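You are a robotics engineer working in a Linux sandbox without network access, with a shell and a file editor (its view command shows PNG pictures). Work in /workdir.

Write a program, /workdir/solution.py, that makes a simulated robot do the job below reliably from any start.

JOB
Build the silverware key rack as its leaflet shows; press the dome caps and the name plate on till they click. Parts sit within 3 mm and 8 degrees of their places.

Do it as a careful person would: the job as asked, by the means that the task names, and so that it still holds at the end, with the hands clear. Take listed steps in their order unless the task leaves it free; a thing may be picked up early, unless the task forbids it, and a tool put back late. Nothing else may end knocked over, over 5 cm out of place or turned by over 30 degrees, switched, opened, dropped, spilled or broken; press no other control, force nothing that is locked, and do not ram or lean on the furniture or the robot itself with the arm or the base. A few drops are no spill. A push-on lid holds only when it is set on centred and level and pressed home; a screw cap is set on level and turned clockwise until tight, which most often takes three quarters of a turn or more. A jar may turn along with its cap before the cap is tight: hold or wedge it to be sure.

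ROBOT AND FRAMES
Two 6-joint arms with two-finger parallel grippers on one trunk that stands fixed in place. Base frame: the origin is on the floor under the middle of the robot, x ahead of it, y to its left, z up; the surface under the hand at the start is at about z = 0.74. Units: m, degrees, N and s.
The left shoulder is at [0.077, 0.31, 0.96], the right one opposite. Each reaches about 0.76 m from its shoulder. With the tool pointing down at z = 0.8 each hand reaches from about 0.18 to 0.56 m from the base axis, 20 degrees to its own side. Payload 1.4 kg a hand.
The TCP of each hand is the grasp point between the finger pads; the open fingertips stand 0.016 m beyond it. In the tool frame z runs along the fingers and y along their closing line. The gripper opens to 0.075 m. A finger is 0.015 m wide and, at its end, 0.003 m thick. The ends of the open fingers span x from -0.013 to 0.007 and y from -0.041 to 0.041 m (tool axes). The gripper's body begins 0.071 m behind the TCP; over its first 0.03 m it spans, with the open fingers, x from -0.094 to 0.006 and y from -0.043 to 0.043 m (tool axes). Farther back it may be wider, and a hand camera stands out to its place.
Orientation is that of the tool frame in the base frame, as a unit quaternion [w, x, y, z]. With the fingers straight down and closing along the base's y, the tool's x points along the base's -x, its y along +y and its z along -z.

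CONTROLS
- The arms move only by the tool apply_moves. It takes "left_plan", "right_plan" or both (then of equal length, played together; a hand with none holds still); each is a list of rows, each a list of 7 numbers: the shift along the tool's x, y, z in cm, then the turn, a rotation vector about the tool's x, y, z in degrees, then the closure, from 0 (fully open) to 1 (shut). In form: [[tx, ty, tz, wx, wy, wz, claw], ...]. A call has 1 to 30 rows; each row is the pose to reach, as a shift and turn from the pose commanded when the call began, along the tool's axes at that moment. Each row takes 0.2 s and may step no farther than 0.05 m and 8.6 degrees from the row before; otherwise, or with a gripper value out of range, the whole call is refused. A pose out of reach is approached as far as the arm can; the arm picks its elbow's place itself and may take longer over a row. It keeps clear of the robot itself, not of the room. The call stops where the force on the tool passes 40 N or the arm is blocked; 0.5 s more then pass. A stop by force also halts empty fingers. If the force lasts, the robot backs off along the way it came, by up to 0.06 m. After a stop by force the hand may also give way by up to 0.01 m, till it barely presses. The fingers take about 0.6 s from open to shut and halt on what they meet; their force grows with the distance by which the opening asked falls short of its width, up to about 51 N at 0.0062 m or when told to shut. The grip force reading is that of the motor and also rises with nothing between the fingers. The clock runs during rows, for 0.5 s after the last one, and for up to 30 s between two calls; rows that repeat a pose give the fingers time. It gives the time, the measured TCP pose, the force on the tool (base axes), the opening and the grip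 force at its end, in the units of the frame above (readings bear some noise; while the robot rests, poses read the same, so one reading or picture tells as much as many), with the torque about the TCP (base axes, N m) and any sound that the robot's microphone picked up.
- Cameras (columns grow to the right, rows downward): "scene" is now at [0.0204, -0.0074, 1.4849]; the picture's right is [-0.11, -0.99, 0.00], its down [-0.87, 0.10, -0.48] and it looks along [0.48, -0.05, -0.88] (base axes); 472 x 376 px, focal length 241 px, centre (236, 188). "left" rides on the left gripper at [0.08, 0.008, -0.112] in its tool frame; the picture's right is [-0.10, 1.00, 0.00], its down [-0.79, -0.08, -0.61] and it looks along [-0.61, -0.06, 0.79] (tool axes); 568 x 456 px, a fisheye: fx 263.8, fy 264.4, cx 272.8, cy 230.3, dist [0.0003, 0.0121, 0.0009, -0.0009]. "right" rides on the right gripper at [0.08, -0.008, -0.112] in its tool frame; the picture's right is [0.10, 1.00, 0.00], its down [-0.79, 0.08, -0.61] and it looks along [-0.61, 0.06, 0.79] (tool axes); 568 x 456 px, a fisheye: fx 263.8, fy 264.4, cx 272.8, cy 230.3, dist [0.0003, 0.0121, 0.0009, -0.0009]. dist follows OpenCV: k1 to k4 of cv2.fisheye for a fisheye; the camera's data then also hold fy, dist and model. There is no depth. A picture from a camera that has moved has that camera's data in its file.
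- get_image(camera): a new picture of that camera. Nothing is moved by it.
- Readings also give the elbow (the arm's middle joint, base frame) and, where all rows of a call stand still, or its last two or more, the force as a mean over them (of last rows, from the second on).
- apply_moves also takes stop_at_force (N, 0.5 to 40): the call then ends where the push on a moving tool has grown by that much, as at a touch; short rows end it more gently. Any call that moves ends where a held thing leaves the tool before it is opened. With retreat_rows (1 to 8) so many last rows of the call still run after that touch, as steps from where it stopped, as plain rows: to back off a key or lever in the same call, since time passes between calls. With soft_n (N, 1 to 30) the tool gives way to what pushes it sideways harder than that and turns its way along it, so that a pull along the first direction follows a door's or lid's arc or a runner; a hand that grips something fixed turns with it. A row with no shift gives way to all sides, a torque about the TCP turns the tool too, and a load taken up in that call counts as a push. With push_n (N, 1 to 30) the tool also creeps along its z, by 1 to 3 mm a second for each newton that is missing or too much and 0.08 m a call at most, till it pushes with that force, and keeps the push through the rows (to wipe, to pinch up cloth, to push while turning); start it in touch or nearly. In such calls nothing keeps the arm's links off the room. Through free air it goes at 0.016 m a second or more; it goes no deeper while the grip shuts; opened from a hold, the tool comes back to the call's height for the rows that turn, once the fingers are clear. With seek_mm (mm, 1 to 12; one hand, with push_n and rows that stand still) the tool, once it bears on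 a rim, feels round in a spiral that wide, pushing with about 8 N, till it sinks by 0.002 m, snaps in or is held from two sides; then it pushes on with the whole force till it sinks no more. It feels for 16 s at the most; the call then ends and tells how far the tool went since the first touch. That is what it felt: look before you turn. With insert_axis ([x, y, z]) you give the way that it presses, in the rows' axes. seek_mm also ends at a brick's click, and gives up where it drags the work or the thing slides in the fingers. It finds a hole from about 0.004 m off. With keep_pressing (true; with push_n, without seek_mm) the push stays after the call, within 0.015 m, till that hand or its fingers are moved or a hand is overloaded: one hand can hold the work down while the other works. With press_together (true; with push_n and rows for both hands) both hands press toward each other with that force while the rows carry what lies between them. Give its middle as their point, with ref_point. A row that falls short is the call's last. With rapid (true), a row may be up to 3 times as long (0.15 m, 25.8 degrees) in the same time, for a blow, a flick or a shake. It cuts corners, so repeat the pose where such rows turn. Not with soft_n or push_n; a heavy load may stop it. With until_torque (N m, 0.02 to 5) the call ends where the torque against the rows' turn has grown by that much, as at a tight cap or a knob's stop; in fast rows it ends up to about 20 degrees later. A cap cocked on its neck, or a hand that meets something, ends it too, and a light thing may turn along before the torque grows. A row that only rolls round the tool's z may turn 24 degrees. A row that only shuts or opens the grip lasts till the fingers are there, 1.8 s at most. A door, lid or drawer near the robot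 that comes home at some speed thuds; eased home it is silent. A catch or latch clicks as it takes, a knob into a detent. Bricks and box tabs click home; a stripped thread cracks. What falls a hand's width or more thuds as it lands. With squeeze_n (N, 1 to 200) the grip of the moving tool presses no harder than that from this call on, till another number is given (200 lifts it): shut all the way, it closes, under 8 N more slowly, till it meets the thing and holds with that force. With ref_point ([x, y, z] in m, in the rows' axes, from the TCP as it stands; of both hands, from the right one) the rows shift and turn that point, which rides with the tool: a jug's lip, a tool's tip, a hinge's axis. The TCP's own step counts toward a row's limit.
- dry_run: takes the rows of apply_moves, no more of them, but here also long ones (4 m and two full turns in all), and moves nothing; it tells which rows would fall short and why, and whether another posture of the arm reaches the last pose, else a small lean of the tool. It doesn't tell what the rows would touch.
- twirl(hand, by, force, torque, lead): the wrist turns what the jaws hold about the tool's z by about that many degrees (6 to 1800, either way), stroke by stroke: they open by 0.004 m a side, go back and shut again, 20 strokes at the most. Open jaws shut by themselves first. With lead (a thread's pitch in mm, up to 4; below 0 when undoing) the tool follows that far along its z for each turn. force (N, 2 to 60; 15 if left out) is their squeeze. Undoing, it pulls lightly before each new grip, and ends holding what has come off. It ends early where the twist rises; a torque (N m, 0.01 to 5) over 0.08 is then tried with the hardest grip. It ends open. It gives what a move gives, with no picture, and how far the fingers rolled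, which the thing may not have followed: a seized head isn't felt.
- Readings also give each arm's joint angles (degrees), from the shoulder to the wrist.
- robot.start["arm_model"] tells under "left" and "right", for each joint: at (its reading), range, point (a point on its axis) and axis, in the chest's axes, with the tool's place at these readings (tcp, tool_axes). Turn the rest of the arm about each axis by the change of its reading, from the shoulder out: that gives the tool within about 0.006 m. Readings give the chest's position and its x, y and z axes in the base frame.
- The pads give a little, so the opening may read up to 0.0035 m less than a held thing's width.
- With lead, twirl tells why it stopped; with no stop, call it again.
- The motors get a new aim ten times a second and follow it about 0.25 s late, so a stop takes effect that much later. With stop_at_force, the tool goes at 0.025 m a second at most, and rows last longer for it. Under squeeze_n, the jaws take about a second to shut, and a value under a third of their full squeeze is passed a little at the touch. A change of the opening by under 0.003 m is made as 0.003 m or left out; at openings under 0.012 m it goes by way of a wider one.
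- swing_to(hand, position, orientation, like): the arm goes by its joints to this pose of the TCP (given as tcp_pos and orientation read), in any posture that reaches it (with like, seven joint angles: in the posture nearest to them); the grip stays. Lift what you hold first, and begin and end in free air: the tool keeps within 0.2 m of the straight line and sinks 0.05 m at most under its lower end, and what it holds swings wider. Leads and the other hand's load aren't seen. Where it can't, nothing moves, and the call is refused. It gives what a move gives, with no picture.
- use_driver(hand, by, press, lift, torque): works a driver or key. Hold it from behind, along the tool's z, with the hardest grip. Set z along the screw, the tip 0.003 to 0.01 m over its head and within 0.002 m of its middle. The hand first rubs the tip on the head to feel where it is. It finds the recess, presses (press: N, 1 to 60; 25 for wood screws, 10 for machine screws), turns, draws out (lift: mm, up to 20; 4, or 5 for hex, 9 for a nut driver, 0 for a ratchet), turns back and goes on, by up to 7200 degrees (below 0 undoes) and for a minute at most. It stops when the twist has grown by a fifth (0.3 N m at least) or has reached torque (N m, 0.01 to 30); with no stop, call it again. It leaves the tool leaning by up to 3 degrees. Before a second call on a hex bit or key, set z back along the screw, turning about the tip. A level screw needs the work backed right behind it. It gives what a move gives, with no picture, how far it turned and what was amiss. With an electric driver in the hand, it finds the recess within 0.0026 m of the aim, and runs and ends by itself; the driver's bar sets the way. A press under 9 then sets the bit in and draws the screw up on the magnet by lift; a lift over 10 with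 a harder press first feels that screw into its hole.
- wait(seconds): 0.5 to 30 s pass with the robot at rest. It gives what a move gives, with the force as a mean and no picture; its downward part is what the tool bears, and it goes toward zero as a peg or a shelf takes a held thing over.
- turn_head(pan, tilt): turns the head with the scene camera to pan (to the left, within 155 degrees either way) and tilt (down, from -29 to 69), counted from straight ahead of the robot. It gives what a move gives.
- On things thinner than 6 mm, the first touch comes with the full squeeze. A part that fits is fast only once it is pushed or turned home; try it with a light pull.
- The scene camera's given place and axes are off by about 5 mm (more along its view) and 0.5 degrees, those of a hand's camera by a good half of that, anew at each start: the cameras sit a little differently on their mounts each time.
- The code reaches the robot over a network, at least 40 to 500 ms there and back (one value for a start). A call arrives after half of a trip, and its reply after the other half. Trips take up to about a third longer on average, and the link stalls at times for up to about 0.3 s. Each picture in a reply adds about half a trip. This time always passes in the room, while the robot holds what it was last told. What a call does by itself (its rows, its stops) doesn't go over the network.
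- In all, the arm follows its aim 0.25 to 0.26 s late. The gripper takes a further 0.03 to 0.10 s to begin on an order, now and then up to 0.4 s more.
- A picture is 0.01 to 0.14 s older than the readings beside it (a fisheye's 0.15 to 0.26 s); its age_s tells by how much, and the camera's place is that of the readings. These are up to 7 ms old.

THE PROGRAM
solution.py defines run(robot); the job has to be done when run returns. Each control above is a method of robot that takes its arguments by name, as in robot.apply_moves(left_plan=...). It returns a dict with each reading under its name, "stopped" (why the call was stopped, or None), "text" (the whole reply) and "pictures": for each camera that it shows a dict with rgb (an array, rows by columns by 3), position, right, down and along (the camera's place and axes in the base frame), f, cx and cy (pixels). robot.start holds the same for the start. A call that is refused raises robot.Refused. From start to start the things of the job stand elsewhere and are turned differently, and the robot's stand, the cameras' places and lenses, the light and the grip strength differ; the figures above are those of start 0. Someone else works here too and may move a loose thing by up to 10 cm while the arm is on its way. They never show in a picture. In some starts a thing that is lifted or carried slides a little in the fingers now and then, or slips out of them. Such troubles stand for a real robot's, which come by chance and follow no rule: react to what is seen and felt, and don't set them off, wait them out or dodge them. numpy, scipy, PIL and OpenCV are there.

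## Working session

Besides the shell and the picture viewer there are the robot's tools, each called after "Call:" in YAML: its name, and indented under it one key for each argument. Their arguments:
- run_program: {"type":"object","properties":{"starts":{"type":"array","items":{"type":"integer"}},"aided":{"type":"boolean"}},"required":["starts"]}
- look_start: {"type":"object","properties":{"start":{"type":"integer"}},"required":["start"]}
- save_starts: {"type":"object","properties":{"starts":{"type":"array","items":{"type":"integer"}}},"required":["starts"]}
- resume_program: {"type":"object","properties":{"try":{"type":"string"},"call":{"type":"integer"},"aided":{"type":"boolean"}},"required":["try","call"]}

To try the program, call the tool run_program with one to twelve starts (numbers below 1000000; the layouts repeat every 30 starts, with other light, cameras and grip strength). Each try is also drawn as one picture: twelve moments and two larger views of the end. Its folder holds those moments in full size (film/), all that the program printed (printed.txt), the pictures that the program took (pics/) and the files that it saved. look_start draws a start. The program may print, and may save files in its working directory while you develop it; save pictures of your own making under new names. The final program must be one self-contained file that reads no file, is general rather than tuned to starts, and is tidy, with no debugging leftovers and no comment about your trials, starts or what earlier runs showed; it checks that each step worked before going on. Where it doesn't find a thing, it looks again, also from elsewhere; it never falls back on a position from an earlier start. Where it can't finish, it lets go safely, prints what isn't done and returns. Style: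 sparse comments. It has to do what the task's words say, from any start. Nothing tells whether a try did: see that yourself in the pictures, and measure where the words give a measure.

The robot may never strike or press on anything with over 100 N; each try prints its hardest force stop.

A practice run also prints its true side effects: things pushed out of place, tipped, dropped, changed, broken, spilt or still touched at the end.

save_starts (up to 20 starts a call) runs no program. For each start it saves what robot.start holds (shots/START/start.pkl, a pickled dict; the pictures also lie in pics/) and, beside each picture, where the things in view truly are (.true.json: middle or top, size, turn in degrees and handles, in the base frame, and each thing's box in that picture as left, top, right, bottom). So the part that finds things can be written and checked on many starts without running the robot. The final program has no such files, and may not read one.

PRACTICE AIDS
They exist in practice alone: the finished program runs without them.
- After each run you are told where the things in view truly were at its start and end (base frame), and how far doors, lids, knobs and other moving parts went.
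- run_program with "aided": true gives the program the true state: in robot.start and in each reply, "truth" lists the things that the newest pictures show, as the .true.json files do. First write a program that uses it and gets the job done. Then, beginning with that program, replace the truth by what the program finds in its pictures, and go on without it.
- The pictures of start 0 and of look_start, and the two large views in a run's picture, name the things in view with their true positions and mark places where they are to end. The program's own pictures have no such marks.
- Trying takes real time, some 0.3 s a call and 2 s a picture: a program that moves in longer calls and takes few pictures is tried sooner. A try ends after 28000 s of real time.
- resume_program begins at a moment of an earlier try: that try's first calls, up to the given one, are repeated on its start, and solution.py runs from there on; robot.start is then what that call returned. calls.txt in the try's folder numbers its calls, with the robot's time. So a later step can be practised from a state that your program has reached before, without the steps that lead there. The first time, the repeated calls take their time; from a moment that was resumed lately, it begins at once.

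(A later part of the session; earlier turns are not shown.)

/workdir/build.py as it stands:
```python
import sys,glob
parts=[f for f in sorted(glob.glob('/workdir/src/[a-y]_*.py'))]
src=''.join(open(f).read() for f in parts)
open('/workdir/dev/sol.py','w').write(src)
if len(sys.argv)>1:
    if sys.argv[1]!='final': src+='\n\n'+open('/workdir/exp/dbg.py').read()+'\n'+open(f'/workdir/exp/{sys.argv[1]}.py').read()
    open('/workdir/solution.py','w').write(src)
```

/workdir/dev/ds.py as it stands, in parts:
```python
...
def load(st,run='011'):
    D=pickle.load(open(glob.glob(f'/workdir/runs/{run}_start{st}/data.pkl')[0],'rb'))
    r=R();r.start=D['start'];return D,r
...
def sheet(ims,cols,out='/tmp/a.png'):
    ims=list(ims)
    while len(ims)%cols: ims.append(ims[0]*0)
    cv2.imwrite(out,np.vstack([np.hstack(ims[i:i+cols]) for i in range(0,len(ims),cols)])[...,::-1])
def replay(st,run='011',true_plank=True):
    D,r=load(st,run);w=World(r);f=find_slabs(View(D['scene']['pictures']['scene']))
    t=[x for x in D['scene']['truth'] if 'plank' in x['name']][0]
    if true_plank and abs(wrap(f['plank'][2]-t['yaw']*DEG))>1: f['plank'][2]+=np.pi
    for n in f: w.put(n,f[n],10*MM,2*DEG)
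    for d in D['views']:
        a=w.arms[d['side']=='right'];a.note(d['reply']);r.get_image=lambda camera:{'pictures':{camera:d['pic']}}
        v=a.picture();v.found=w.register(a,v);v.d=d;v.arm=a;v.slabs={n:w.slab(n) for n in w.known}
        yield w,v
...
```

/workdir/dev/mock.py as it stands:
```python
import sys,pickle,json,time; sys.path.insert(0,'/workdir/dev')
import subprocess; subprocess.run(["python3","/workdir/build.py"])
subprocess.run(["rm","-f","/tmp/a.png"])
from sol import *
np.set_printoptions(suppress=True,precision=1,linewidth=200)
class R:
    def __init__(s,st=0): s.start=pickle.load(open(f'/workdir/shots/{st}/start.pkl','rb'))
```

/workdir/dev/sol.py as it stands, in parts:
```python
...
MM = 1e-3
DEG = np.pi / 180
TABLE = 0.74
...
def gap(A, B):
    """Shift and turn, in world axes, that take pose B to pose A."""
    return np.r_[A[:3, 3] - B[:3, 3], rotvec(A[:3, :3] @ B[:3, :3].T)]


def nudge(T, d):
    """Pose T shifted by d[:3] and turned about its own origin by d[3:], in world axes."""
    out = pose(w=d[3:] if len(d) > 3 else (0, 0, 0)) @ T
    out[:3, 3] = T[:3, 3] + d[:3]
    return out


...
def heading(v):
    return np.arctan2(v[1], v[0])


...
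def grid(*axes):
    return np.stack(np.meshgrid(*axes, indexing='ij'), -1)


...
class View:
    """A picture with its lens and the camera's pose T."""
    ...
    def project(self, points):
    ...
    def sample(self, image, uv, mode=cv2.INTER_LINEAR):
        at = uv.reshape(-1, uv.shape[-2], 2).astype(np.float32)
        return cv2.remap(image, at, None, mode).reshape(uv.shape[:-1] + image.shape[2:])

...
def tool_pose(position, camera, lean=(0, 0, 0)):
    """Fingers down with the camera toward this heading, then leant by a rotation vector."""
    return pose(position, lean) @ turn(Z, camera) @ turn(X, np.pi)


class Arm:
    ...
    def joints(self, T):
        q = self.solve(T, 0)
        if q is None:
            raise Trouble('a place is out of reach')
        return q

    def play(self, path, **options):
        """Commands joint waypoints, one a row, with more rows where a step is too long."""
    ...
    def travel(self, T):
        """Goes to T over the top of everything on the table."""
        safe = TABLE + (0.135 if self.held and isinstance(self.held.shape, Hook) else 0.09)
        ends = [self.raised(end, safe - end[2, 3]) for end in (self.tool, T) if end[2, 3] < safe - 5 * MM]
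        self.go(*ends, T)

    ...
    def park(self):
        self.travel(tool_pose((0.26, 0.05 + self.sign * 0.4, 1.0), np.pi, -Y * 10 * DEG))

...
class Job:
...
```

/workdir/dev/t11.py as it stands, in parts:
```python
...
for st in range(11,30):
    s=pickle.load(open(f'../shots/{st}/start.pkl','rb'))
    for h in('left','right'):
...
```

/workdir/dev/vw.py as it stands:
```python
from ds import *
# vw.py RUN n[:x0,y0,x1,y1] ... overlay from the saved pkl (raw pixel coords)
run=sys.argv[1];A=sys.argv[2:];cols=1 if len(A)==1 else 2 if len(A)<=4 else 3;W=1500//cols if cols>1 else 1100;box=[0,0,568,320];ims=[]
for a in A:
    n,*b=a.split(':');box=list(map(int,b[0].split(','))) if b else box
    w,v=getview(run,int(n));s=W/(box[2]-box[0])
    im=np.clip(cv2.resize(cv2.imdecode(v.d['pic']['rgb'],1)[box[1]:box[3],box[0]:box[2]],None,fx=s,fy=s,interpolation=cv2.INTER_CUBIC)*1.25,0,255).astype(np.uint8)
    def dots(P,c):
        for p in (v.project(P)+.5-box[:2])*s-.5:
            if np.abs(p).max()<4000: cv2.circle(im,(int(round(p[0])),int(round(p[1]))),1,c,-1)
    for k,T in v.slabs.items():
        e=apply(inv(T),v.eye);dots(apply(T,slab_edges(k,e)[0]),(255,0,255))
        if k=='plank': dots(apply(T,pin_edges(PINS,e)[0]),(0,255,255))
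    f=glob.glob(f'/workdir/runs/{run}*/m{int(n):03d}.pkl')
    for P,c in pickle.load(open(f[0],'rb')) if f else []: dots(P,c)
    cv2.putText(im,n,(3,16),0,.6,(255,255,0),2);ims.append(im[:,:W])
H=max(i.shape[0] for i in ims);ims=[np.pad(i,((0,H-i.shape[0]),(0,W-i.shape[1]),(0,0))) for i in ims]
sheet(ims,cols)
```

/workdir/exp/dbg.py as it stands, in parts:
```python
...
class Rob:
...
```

Call:
run_program:
  starts: [1,7]
  aided: true

```text
start 1: the program ran to its end; ended at 1163 s after 499 calls; force stops 0; side effects: none; picture: runs/025_start1/film.png
truly, at the start (base frame, m): key rack plank middle [0.51, -0.01, 0.749], turned -86.0 degrees; spoon hook middle [0.513, 0.304, 0.769], turned -85.0 degrees; fork hook middle [0.565, 0.412, 0.769], turned -88.0 degrees; fork hook middle [0.511, 0.364, 0.769], turned -85.0 degrees; spoon hook middle [0.518, 0.244, 0.769], turned -85.0 degrees; dome cap middle [0.463, -0.229, 0.755], turned -171.0 degrees; dome cap middle [0.468, -0.354, 0.755], turned -92.0 degrees; dome cap middle [0.519, -0.395, 0.755], turned 132.0 degrees; dome cap middle [0.561, -0.406, 0.755], turned 71.0 degrees; name plate middle [0.536, -0.312, 0.762], turned -84.0 degrees; trim board middle [0.501, -0.315, 0.75], turned -84.0 degrees; hook board middle [0.514, 0.334, 0.744], turned -85.0 degrees
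truly, at the end (base frame, m): key rack plank middle [0.283, 0.022, 0.749], turned 87.0 degrees; spoon hook middle [0.314, 0.126, 0.772], turned 87.0 degrees; fork hook middle [0.302, -0.014, 0.772], turned 87.0 degrees; fork hook middle [0.307, 0.055, 0.772], turned 87.0 degrees; spoon hook middle [0.302, -0.084, 0.772], turned 87.0 degrees; dome cap middle [0.291, 0.057, 0.76], turned 5.0 degrees; dome cap middle [0.295, 0.126, 0.76], turned -81.0 degrees; dome cap middle [0.287, -0.013, 0.76], turned -102.0 degrees; dome cap middle [0.283, -0.083, 0.76], turned 43.0 degrees; name plate middle [0.237, 0.025, 0.753], turned 87.0 degrees; trim board middle [0.501, -0.315, 0.75], turned -84.0 degrees; hook board middle [0.514, 0.334, 0.744], turned -85.0 degrees
fitted 9 views 158 picks 15 snaps 5 real 1050s

start 7: the program ran to its end; ended at 1996 s after 742 calls; force stops 0; side effects: none; picture: runs/025_start7/film.png
truly, at the start (base frame, m): key rack plank middle [0.572, 0.05, 0.749], turned 89.0 degrees; spoon hook middle [0.526, 0.342, 0.769], turned -108.0 degrees; fork hook middle [0.566, 0.456, 0.769], turned -108.0 degrees; fork hook middle [0.548, 0.399, 0.769], turned -108.0 degrees; spoon hook middle [0.508, 0.285, 0.769], turned -108.0 degrees; dome cap middle [0.434, -0.352, 0.747], turned 49.0 degrees; dome cap middle [0.504, -0.361, 0.747], turned -45.0 degrees; dome cap middle [0.477, -0.138, 0.747], turned -9.0 degrees; dome cap middle [0.495, -0.245, 0.755], turned -157.0 degrees; name plate middle [0.545, -0.25, 0.762], turned -90.0 degrees; hook board middle [0.539, 0.37, 0.744], turned -108.0 degrees; trim board middle [0.51, -0.25, 0.75], turned -90.0 degrees
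truly, at the end (base frame, m): key rack plank middle [0.302, 0.031, 0.749], turned 88.0 degrees; spoon hook middle [0.323, -0.075, 0.772], turned 87.0 degrees; fork hook middle [0.323, -0.005, 0.772], turned 88.0 degrees; fork hook middle [0.325, 0.065, 0.772], turned 88.0 degrees; spoon hook middle [0.331, 0.136, 0.772], turned 89.0 degrees; dome cap middle [0.434, -0.352, 0.747], turned 49.0 degrees; dome cap middle [0.314, 0.144, 0.763], turned 118.0 degrees; dome cap middle [0.342, -0.331, 0.747], turned -166.0 degrees; dome cap middle [0.341, -0.254, 0.747], turned -171.0 degrees; name plate middle [0.256, 0.033, 0.753], turned 88.0 degrees; trim board middle [0.51, -0.25, 0.75], turned -90.0 degrees; hook board middle [0.539, 0.37, 0.744], turned -108.0 degrees
fitted 5 views 244 picks 24 snaps 1 real 6814s
spoon: the spoon does not go onto its pins; trying again
spoon: a place is out of reach; trying again
 p71/74 spoon: the spoon has moved; trying again
cap: a place is out of reach; trying again
cap: a place is out of reach; trying again
cap: no free place on the table; trying again
cap: no free place on the table; trying again
cap: no free place on the table; trying again
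cap: no free place on the table; trying again
cap: no free place on the table; trying again
 p152/160 Not finished: a cap could not be fitted.
```

```bash
cd /workdir; grep -n "MOUNT\|trying again" runs/025_start7/log.txt | cut -c1-150; echo; awk '/MOUNT cap/{c++} c==1' runs/025_start1/log.txt | cut -c1-230 | head -40
```

```text
10:=== MOUNT plate [ 0. 46.  0.]
30:=== MOUNT fork [-35.  -6.   0.]
50:=== MOUNT fork [35. -6.  0.]
71:=== MOUNT spoon [-105.   -6.    0.]
135:spoon: the spoon does not go onto its pins; trying again
153:=== MOUNT spoon [105.  -6.   0.]
163:spoon: a place is out of reach; trying again
169:[v158 t1196] p83/89 settle [ 0.5 -1.3 -1.7] [v159 t1201] p71/74 spoon: the spoon has moved; trying again
185:=== MOUNT cap [105.   -6.    2.3]
195:cap: a place is out of reach; trying again
204:cap: a place is out of reach; trying again
231:cap: no free place on the table; trying again
239:cap: no free place on the table; trying again
247:cap: no free place on the table; trying again
255:cap: no free place on the table; trying again
263:cap: no free place on the table; trying again

=== MOUNT cap [105.   -6.    2.3]
STATE st5 clock 700.2
[v100 t708] [v101 t712] p36/36   detect [('cap', [472.0, -357.0, 757.0], 0, 0.81), ('cap', [523.0, -398.0, 758.0], 0, 0.71), ('cap', [565.0, -409.0, 757.0], 0, 0.59)]
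> pick right
[v102 t718] settle [-0.7  0.4 -2.3] [v103 t722] settle [-0.4 -0.2  1.8] [v104 t733] o16.7   held pad [-1.  -0.2 14.4] up [ 0.1 -0. ] m 0.50
> thread right
[v105 t738] p129/136 o16.7   held pad [-1.2  0.2 16. ] up [ 0.1 -0. ] m 0.39 on plank [107.9  -5.8  19.1] [ -0.4  -0.  -74.3]
settle [-0.5  0.4 -1.5] [v106 t743] p123/132 o16.7   held pad [-2.  -0.1 15.8] up [ 0.1 -0. ] m 0.45 on plank [105.4  -6.6   9.6] [ -0.2   0.2 -75.2]
[v107 t747] p124/131 o16.7   held pad [-2.2  0.5 17.2] up [0.2 0. ] m 0.34 on plank [106.4  -9.2   9. ] [  0.2  -0.7 -75. ]
[v108 t751] p116/125 o16.7   held pad [-2.8  0.1 17.9] up [ 0.2 -0. ] m 0.38 on plank [105.6  -8.4  -1.5] [ -0.   -0.1 -75.2]
[v109 t756] p115/124 o16.7   held pad [-3.3  0.1 18.9] up [ 0.2 -0. ] m 0.37 on plank [105.8  -8.9  -2.4] [ -0.3  -0.5 -75.2]
> push right
  TEXT heard: snap
  = True
> let_go right
> sits right
[v110 t782] p103/112 [v111 t786] p84/99   = True
  TRUE dome cap [0.294, 0.126, 0.76] -81.0 0 [0.753, 0.767] rel [104.5  -6.5  10. ] -168
```

```bash
cd /workdir && awk '/MOUNT cap/{c++} c==1' runs/025_start7/log.txt | cut -c1-200 | head -48
```

```text
=== MOUNT cap [105.   -6.    2.3]
STATE st5 clock 1273.5
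[v172 t1282] [v173 t1286] p66/66   detect [('cap', [485.0, -254.0, 758.0], 0, 0.82)]
> pick right
[v174 t1292] settle [-0.6 -0.6 -3.4] [v175 t1300] settle [ 0.4 -0.1 -0.3] [v176 t1311] o16.3   held pad [ 0.5 -0.  10.4] up [ 0. -0.] m 0.44
> thread right
[v177 t1319] p80/97 o16.3   held pad [ 0.   0.  11.4] up [ 0.1 -0. ] m 0.39 on plank [102.4  -8.   16.8] [ 0.6 -0.4 14.8]
settle [-0.2  1.4 -4.1] [v178 t1327] p77/92 o16.3   held pad [ 0.1  0.  10.5] up [ 0.1 -0. ] m 0.57 on plank [103.4  -4.    6.2] [ 0.9  0.1 14.9]
[v179 t1332] p75/89 o16.3   held pad [ 0.1  0.1 10.4] up [ 0.1 -0. ] m 0.52 on plank [108.9  -7.1   6.4] [-0.3 -0.7 15. ]
[v180 t1337] p79/90 o16.3   held pad [ 0.3  0.1 10.7] up [ 0.1 -0. ] m 0.28 on plank [111.2  -8.6  12. ] [-0.8 -1.3 15.1]
cap: a place is out of reach; trying again
> recover
> set_down right
[v181 t1345] p57/63 o16.3 settle [-1.1  0.2 -0.9] > let_go right
[v182 t1361] p151/161 [v183 t1366] [v184 t1371] p120/132   detect [('cap', [469.0, -146.0, 749.0], 0, 0.74)]
> pick right
[v185 t1376] p70/70 settle [-0.6 -0.8 -3.4] [v186 t1381] p46/46 settle [ 0.9 -0.3  0.1] [v187 t1389] p78/78 o16.6   held pad [ 0.3 -1.3 12.3] up [-0.   0.1] m 0.53
> thread right
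[v188 t1394] p86/94 o16.3   held pad [ 0.2 -1.8 13.4] up [-0.   0.1] m 0.25 on plank [106.8  -2.5  15.6] [  1.   -0.3 -74.3]
cap: a place is out of reach; trying again
> recover
> set_down right
[v189 t1401] p41/42 o16.3 settle [-0.9  0.7 -1.5] > let_go right
[v190 t1414] p153/161 [v191 t1419] [v192 t1424] p27/27   detect [('cap', [422.0, -360.0, 749.0], 0, 0.75), ('cap', [493.0, -370.0, 749.0], 0, 0.73)]
> pick right
[v193 t1432] settle [-0.6 -0.5 -1.5] [v194 t1440] settle [-0.8  0.1  2.6] [v195 t1455] o16.8   held pad [-0.2 -0.2 12.7] up [ 0. -0.] m 0.52
> set_down right
[v196 t1460] o16.8 settle [-1.  -1.  -2.9] > let_go right
[v197 t1474] [v198 t1478] p56/58   detect [('cap', [327.0, -341.0, 749.0], 0, 0.8), ('cap', [328.0, -299.0, 749.0], 0, 0.79), ('cap', [327.0, -381.0, 750.0], 0, 0.78), ('cap', [422.0, -361.0, 749.0], 
> pick right
[v199 t1484] settle [ 1.1 -0.8 -1.8] [v200 t1489] settle [0.6 0.3 0.1] [v201 t1505] o16.6   held pad [ 0.2 -0.3 11.2] up [0.1 0. ] m 0.44
> thread right
[v202 t1511] p69/95 o16.6   held pad [ 0.  -0.  11.9] up [0.2 0. ] m 0.46 on plank [104.4  -9.5  12.5] [ 0.7 -0.3 44.3]
settle [ 0.6  0.4 -7. ] [v203 t1520] p68/92 o16.6   held pad [-0.2  0.2 11.5] up [0.2 0. ] m 0.53 on plank [105.7  -8.2   5. ] [ 0.6 -0.2 44.9]
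[v204 t1524] p66/91 o16.6   held pad [-0.2  0.3 11.5] up [0.2 0. ] m 0.49 on plank [107.9  -8.8   5. ] [-0.4 -0.3 45.1]
[v205 t1528] p62/90 o16.6   held pad [-0.4 -0.  12. ] up [0.2 0. ] m 0.47 on plank [110.1  -7.9   4.6] [-0.7 -0.6 45.2]
> push right
  = False
> let_go right
> sits right
[v206 t1567] p104/111 [v207 t1572] p93/98   = False
[v208 t1581] p117/128 [v209 t1585] p179/187   detect [('cap', [311.0, 140.0, 762.0], 20, 0.62)]
[v210 t1594] [v211 t1598] p75/76   detect [('cap', [328.0, -300.0, 750.0], 0, 0.79), ('cap', [327.0, -341.0, 750.0], 0, 0.75), ('cap', [422.0, -361.0, 750.0], 0, 0.58)]
> pick right
[v212 t1605] p36/38 settle [-1.   0.1 -1.4] [v213 t1614] p19/19 settle [-0.4  0.7  1.1] [v214 t1622] p42/44 o16.6   held pad [-0.9  0.5 11.2] up [ 0.5 -0.2] m 0.50
> set_down right
cap: no free place on the table; trying again
> recover
```

```bash
cd /workdir/dev && python3 - <<'E'
import re
s=open('vw.py').read()
s=s.replace("n,*b=a.split(':');","n,*b=a.split(':');run,n=n.split('/') if '/' in n else (run,n);")
open('vw.py','w').write(s)
E
python3 vw.py 025_start1 103:190,130,370,280 104 106 109 025_start7/176 178 180 188 203
```

```text
(no output)
```

View /tmp/a.png

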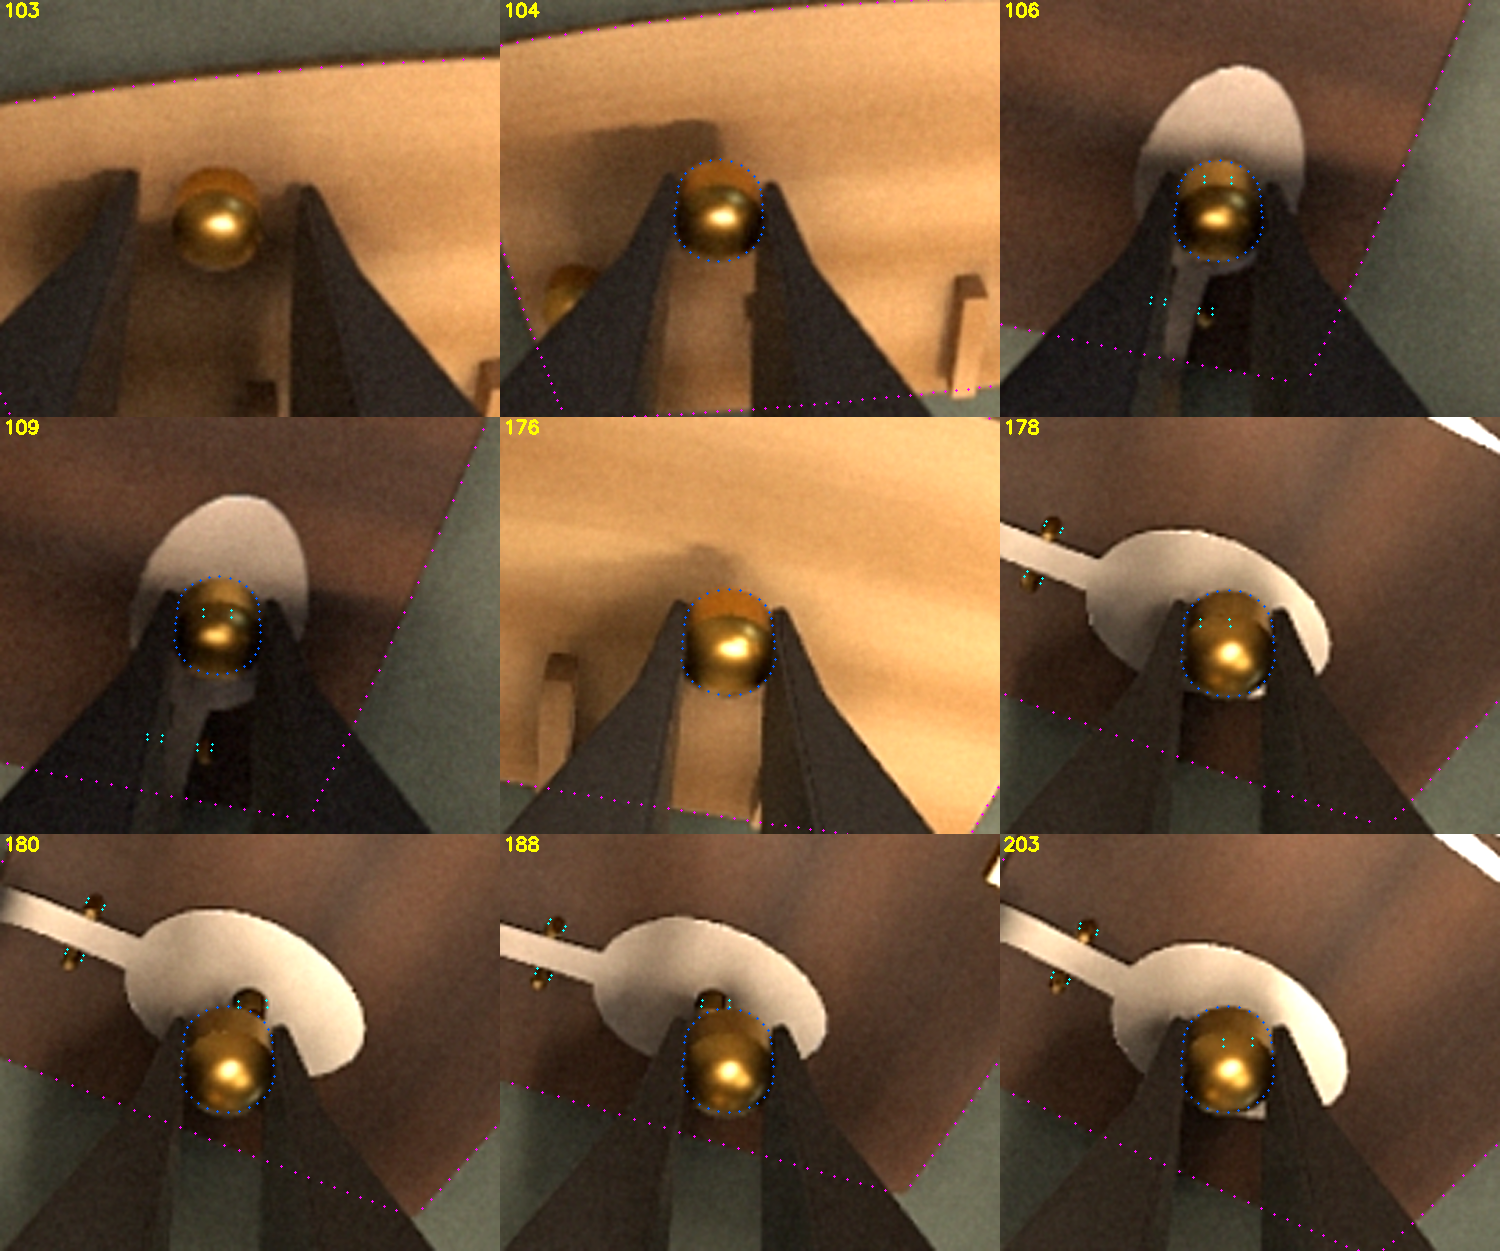

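```bash
cd /workdir && sed -n '71,100p;153,184p' runs/025_start7/log.txt | cut -c1-175
```

```text
=== MOUNT spoon [-105.   -6.    0.]
STATE st3 clock 522.2
[v61 t527] p57/61 [v62 t531]   detect [('spoon', [519.0, 337.0, 758.0], 0, 0.62), ('spoon', [500.0, 280.0, 758.0], 0, 0.54)]
> pick left
[v63 t539] p51/64 settle [-1.   0.   0.2] [v64 t543] p50/59 settle [0.7 0.3 0.4] [v65 t558] p48/65 o12.5   held pad [ -0.2 -57.1  34.5] up [-0.8 -0.3] m 0.29
> set_down left
[v66 t564] p32/32 o12.5 settle [ 1.7 -0.3  1.3] > let_go left
[v67 t574] p65/65 [v68 t578] p37/37   detect [('spoon', [332.0, 300.0, 750.0], 0, 0.6)]
> pick left
[v69 t586] p8/8 settle [0.4 0.3 0.8] [v70 t591] settle [ 0.4 -0.1 -0.2] [v71 t599] p10/10 o12.5   held pad [ -0.4 -58.2  32.8] up [-5.4  0.4] m 0.87
> thread left
[v72 t606] p99/104 o12.5   held pad [ -0.4 -56.8  32.5] up [-9.8  0.4] m 0.89 on plank [-101.    -2.1   18.4] [ 4.4 -1.2  0.6]
settle [-0.9  0.5 -1.5] [v73 t615] p92/98 o12.5   held pad [ -0.5 -58.   32.5] up [-6.6  0.8] m 0.87 on plank [-104.3   -5.     6.6] [-3.2  0.2 -0.1]
[v74 t620] p92/97 o12.5   held pad [ -0.6 -58.7  31.9] up [-5.   0.8] m 0.87 on plank [-104.9   -6.7    1.4] [-1.7 -0.1  0.1]
[v75 t625] p87/93 o12.5   held pad [ -0.6 -58.6  31.9] up [-5.9  0.9] m 0.89 on plank [-108.9  -10.1    6.8] [ 0.1  1.  -0.2]
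> let_go left
> sits left
[v76 t635] p95/100 [v77 t639] p124/130   = False
[v78 t648] p196/199 [v79 t652] p88/106   detect [('spoon', [327.0, -88.0, 763.0], 6, 0.67), ('fork', [316.0, -14.0, 758.0], 0, 0.64)]
[v80 t663] p40/41 [v81 t667]   detect [('spoon', [519.0, 337.0, 758.0], 0, 0.57)]
> pick left
[v82 t675] p36/43 settle [ 1.3 -0.9  2.3] [v83 t680] p28/29 settle [-0.1  0.1 -2.1] [v84 t695] p39/45 o12.5   held pad [  0.1 -57.6  32.1] up [-0.7  0. ] m 0.33
> set_down left
[v85 t701] p44/46 o12.5 settle [0.5 0.6 1. ] > let_go left
[v86 t714] p66/66 [v87 t718] p35/35   detect [('spoon', [331.0, 301.0, 750.0], 0, 0.6)]
> pick left
[v88 t728] p74/76 settle [-0.6  0.3 -0.1] [v89 t733] p57/58 settle [ 0.4 -0.1 -0.1] [v90 t741] p68/69 o12.5   held pad [  0.1 -56.3  33.9] up [-11.6  -0.2] m 0.88
> thread left
[v91 t750] p91/97 o12.5   held pad [ -0.2 -55.9  34.6] up [-11.9   0.3] m 0.85 on plank [-104.4   -4.4   17.6] [ 0.1  0.4 -0. ]
settle [ 0.4 -0.2  0.5] [v92 t758] p90/96 o12.5   held pad [ -0.4 -55.7  35. ] up [-13.1   0.6] m 0.76 on plank [-105.8   -4.8   12.8] [ 1.4  0.4 -0.1]
=== MOUNT spoon [105.  -6.   0.]
STATE st4 clock 1071.8
[v142 t1080] [v143 t1084]   detect [('fork', [705.0, 159.0, 757.0], 10, 0.42)]
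[v144 t1092] p95/98 [v145 t1097] p73/76   detect []
[v146 t1109] p163/176 [v147 t1112] p132/155   detect [('fork', [318.0, 58.0, 758.0], 0, 0.72), ('fork', [315.0, -12.0, 758.0], 0, 0.67), ('spoon', [354.0, -65.0, 760.0], 0, 0.
[v148 t1121] p109/122 [v149 t1125] p126/152   detect [('fork', [315.0, -12.0, 758.0], 0, 0.7), ('spoon', [354.0, -65.0, 760.0], 0, 0.6), ('spoon', [323.0, -83.0, 760.0], 0, 0.
> pick right
[v150 t1135] p67/81 settle [ 0.   0.6 -1.5] [v151 t1139] p63/75 settle [-0.  -0.1 -2.1] [v152 t1154] p58/62 o12.5   held pad [  0.1 -58.1  30.1] up [-15.8  -0.2] m 0.75 on pla
> thread right
[v153 t1159] p83/89 o12.5   held pad [  0.2 -59.7  30.2] up [-8.6 -0.2] m 0.81 on plank [102.7 -10.3   9.1] [-6.8  0.7 -1.3]
spoon: a place is out of reach; trying again
> recover
> set_down right
[v154 t1168] p55/58 o12.5 settle [-2.5  0.7  0.5] > let_go right
[v155 t1181] p155/161 [v156 t1185] p12/13 [v157 t1189] p56/56   detect [('spoon', [278.0, -218.0, 750.0], 0, 0.43)]
> pick right
[v158 t1196] p83/89 settle [ 0.5 -1.3 -1.7] [v159 t1201] p71/74 spoon: the spoon has moved; trying again
> recover
[v160 t1210] p155/161 [v161 t1214] p99/106 [v162 t1218] p56/59   detect [('spoon', [285.0, -209.0, 750.0], 0, 0.59)]
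> pick right
[v163 t1226] p69/74 settle [-1.4 -0.4 -2.1] [v164 t1231] p60/64 settle [-1.  -0.5 -0.6] [v165 t1239] p65/69 o12.5   held pad [ -0.4 -56.4  33.5] up [-13.9   0.4] m 0.82
> thread right
[v166 t1245] p84/91 o12.5   held pad [ -0.3 -56.   33.2] up [-15.3   0.3] m 0.84 on plank [99.3 -8.1 16.2] [ 2.   1.1 -0.4]
settle [1.8 2.4 0.4] [v167 t1254] p81/87 o12.5   held pad [ -0.2 -56.   33.6] up [-15.7   0.1] m 0.80 on plank [107.9  -6.6  12. ] [ 0.7 -0.1  0. ]
[v168 t1259] p81/87 o12.5   held pad [ -0.1 -55.5  33.9] up [-16.8  -0.2] m 0.82 on plank [104.8  -6.9   2.1] [1.3 0.1 0. ]
[v169 t1263] p80/87 o12.5   held pad [  0.1 -55.3  34.5] up [-16.7  -0.5] m 0.84 on plank [105.4  -7.5   0.2] [-0.2 -0.2 -0.1]
> let_go right
> sits right
[v170 t1270] p101/109 [v171 t1274] p94/99   = True
  TRUE spoon hook [0.323, -0.075, 0.772] 87.0 0 [0.75, 0.793] rel [-105.2  -25.7   22. ] -1
  TRUE spoon hook [0.33, 0.135, 0.772] 89.0 0 [0.75, 0.793] rel [104.9 -25.4  22. ] 1
```

```bash
cd /workdir && cat > exp/e7.py <<'E'
def run(robot):
    j=Job(Rob(robot));j.left.park();j.right.park()
    for arm,p,cam,lean in ((j.right,(.29,.12,.83),-2.1,16),(j.right,(.29,-.08,.83),3.,0),(j.left,(.35,-.08,.85),2.9,14),(j.left,(.33,.3,.83),2.,0)):
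        p=np.array(p);out=heading(p-arm.chain.points[0])
        T=tool_pose(p,cam,lean*DEG*np.array([np.sin(out),-np.cos(out),0]));arm.travel(nudge(T,.02*Z))
        F=np.abs(arm.FRICTION);goal=arm.joints(T);up=arm.joints(nudge(T,.012*Z));sg=np.sign(goal-up+1e-9)
        _print('q',goal/DEG,'dq',(goal-up)/DEG)
        lead=sg*F*.8;o=[]
        for k in range(4):
            Tk=nudge(T,np.array([[0,0,0],[0,0,0],[1,-1,0],[-1,.5,0]][k])*MM);goal=arm.joints(Tk);up=arm.joints(nudge(Tk,.012*Z))
            back=up-sg*(np.abs(lead)+.4*DEG)
            arm.play([back,back,(back+up+lead)/2,up+lead,(up+goal)/2+lead,goal+lead,goal+lead]);e=gap(arm.tool,Tk)[:3]*1e3
            lead+=goal-arm.q
            T2=nudge(Tk,-.008*Z);g2=arm.joints(T2);rev=(np.sign(g2-goal)==sg)
            arm.play([(goal+g2)/2+lead,g2+lead,g2+lead]);o.append(f'{e} {gap(arm.tool,T2)[:3]*1e3}')
        _print(' lead',(lead/DEG).round(2).tolist(),*o,sep=' | ')
E
python3 build.py e7
```

```text
(no output)
```

Call:
run_program:
  starts: [7,1]
  aided: true

```text
start 7: the program crashed; ended at 46 s after 22 calls; force stops 0; side effects: none; picture: runs/026_start7/film.png
truly, at the start (base frame, m): key rack plank middle [0.572, 0.05, 0.749], turned 89.0 degrees; spoon hook middle [0.526, 0.342, 0.769], turned -108.0 degrees; fork hook middle [0.566, 0.456, 0.769], turned -108.0 degrees; fork hook middle [0.548, 0.399, 0.769], turned -108.0 degrees; spoon hook middle [0.508, 0.285, 0.769], turned -108.0 degrees; dome cap middle [0.434, -0.352, 0.747], turned 49.0 degrees; dome cap middle [0.504, -0.361, 0.747], turned -45.0 degrees; dome cap middle [0.477, -0.138, 0.747], turned -9.0 degrees; dome cap middle [0.495, -0.245, 0.755], turned -157.0 degrees; name plate middle [0.545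, -0.25, 0.762], turned -90.0 degrees; hook board middle [0.539, 0.37, 0.744], turned -108.0 degrees; trim board middle [0.51, -0.25, 0.75], turned -90.0 degrees
truly, at the end (base frame, m): key rack plank middle [0.572, 0.05, 0.749], turned 89.0 degrees; spoon hook middle [0.526, 0.342, 0.769], turned -108.0 degrees; fork hook middle [0.566, 0.456, 0.769], turned -108.0 degrees; fork hook middle [0.548, 0.399, 0.769], turned -108.0 degrees; spoon hook middle [0.508, 0.285, 0.769], turned -108.0 degrees; dome cap middle [0.434, -0.352, 0.747], turned 49.0 degrees; dome cap middle [0.504, -0.361, 0.747], turned -45.0 degrees; dome cap middle [0.477, -0.138, 0.747], turned -9.0 degrees; dome cap middle [0.495, -0.245, 0.755], turned -157.0 degrees; name plate middle [0.545, -0.25, 0.762], turned -90.0 degrees; trim board middle [0.51, -0.25, 0.75], turned -90.0 degrees; hook board middle [0.539, 0.37, 0.744], turned -108.0 degrees
q [61.1 46.7 72.7 44.6 90.   1.5] dq [ 0.   0.8  1.4 -2.2  0.  -0. ]
 lead | [0.08, 1.01, 1.35, -1.05, 0.34, 0.27] | [-1.3  1.4  0.1] [-0.7  0.2  0.8] | [-1.4 -1.6 -3.5] [0.7 1.2 2.7] | [0.2 1.8 4.2] [-0.1  0.6  0.2] | [ 1.3  0.2 -0.2] [ 1.  -1.1  0. ]
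q [ 38.   24.8 109.8  45.4  90.   46.1] dq [-0.   1.3  1.2 -2.5  0.  -0. ]
 lead | [0.1, 0.92, 0.76, -0.49, 0.55, 0.29] | [-0.8  0.5 -1. ] [-0.6  0.4 -0.8] | [-0.2  0.1 -0.8] [-0.4  0.2  0.3] | [-0.   1.1 -0.8] [-0.1 -0.   1.1] | [ 0.1 -0.4  0.8] [ 0.3 -0.2  0.4]
Traceback (most recent call last):
  File "solution.py", line 1745, in run
    T=tool_pose(p,cam,lean*DEG*np.array([np.sin(out),-np.cos(out),0]));arm.travel(nudge(T,.02*Z))
                                                                       ~~~~~~~~~~^^^^^^^^^^^^^^^^
  File "solution.py", line 589, in travel
    self.go(*ends, T)
    ~~~~~~~^^^^^^^^^^
  File "solution.py", line 574, in go
    return self.play(aims + aims[-1:] * 2, **options)
           ~~~~~~~~~^^^^^^^^^^^^^^^^^^^^^^^^^^^^^^^^^
  File "solution.py", line 543, in play
    raise Trouble(cut)
<run_path>.Trouble: a pose was out of reach

start 1: the program crashed; ended at 46 s after 22 calls; force stops 0; side effects: none; picture: runs/026_start1/film.png
truly, at the start (base frame, m): key rack plank middle [0.51, -0.01, 0.749], turned -86.0 degrees; spoon hook middle [0.513, 0.304, 0.769], turned -85.0 degrees; fork hook middle [0.565, 0.412, 0.769], turned -88.0 degrees; fork hook middle [0.511, 0.364, 0.769], turned -85.0 degrees; spoon hook middle [0.518, 0.244, 0.769], turned -85.0 degrees; dome cap middle [0.463, -0.229, 0.755], turned -171.0 degrees; dome cap middle [0.468, -0.354, 0.755], turned -92.0 degrees; dome cap middle [0.519, -0.395, 0.755], turned 132.0 degrees; dome cap middle [0.561, -0.406, 0.755], turned 71.0 degrees; name plate middle [0.536, -0.312, 0.762], turned -84.0 degrees; trim board middle [0.501, -0.315, 0.75], turned -84.0 degrees; hook board middle [0.514, 0.334, 0.744], turned -85.0 degrees
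truly, at the end (base frame, m): key rack plank middle [0.51, -0.01, 0.749], turned -86.0 degrees; spoon hook middle [0.513, 0.304, 0.769], turned -85.0 degrees; fork hook middle [0.565, 0.412, 0.769], turned -88.0 degrees; fork hook middle [0.511, 0.364, 0.769], turned -85.0 degrees; spoon hook middle [0.518, 0.244, 0.769], turned -85.0 degrees; dome cap middle [0.463, -0.229, 0.755], turned -171.0 degrees; dome cap middle [0.468, -0.354, 0.755], turned -92.0 degrees; dome cap middle [0.519, -0.395, 0.755], turned 132.0 degrees; dome cap middle [0.561, -0.406, 0.755], turned 71.0 degrees; name plate middle [0.536, -0.312, 0.762], turned -84.0 degrees; trim board middle [0.501, -0.315, 0.75], turned -84.0 degrees; hook board middle [0.514, 0.334, 0.744], turned -85.0 degrees; key rack leaflet middle [0.763, -0.006, 0.873], turned -82.0 degrees
q [61.1 46.7 72.8 44.6 90.   1.5] dq [ 0.   0.8  1.4 -2.2  0.  -0. ]
 lead | [0.36, 0.97, 1.21, -0.94, 0.56, 0.41] | [-1.4 -1.1 -1.2] [0.9 2.2 3. ] | [1.1 1.4 1.2] [0.4 0.8 1.3] | [-0.4 -0.4  0.8] [-1.3 -1.9 -2.9] | [ 0.9  0.7 -1.1] [ 0.1 -0.3 -1. ]
q [ 38.   24.8 109.8  45.4  90.   46.1] dq [-0.   1.3  1.2 -2.5  0.  -0. ]
 lead | [0.27, 0.99, 0.45, -0.25, 0.71, 0.35] | [-0.4  0.3 -1.6] [-1.  -0.1 -0.2] | [-1.4 -0.2 -0.6] [ 0.1  0.5 -1.5] | [-0.9  1.2 -0.1] [-0.8 -0.5 -0.4] | [ 1.5 -0.9 -0.2] [ 0.3 -0.6 -0.1]
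Traceback (most recent call last):
  File "solution.py", line 1745, in run
    T=tool_pose(p,cam,lean*DEG*np.array([np.sin(out),-np.cos(out),0]));arm.travel(nudge(T,.02*Z))
                                                                       ~~~~~~~~~~^^^^^^^^^^^^^^^^
  File "solution.py", line 589, in travel
    self.go(*ends, T)
    ~~~~~~~^^^^^^^^^^
  File "solution.py", line 574, in go
    return self.play(aims + aims[-1:] * 2, **options)
           ~~~~~~~~~^^^^^^^^^^^^^^^^^^^^^^^^^^^^^^^^^
  File "solution.py", line 543, in play
    raise Trouble(cut)
<run_path>.Trouble: a pose was out of reach
```

```bash
cd /workdir/dev && ls ../shots | tr '\n' ' '; ls ../shots/0 ../shots/0/pics; cat > u12.py <<'E'
from ds import *
import json
ims=[]
for st in range(30):
    S=pickle.load(open(f'../shots/{st}/start.pkl','rb'));v=View(S['pictures']['scene'])
    tr=json.load(open(glob.glob(f'../shots/{st}/pics/*scene.true.json')[0]))
    tr=tr if isinstance(tr,list) else tr.get('things',tr)
    P=np.array([t.get('centre',t.get('middle')) for t in tr if any(k in t['name'] for k in ('cap','hook','plate')) and 'board' not in t['name']])
    sp=grid(np.arange(.95,.05,-.005),np.arange(.8,-.8,-.005),[TABLE])[:,:,0];uv=v.project(sp)
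    im=np.clip(v.sample(v.rgb,uv)*1.2,0,255).astype(np.uint8)
    for y in (-.4,-.5,-.6): cv2.line(im,(int((.8-y)/.005),0),(int((.8-y)/.005),180),(255,0,0))
    cv2.putText(im,f'{st} {P[:,1].min():.2f} {P[:,1].max():.2f} x{P[:,0].max():.2f}',(2,12),0,.45,(255,255,0));ims.append(im)
sheet(ims,5)
E
python3 u12.py
```

```text
0 1 10 11 12 13 14 15 16 17 18 19 2 20 21 22 23 24 25 26 27 28 29 3 4 5 6 7 8 9 ../shots/0:
pics
start.pkl

../shots/0/pics:
000_left.json
000_left.png
000_left.true.json
000_right.json
000_right.png
000_right.true.json
000_scene.json
000_scene.png
000_scene.true.json
```

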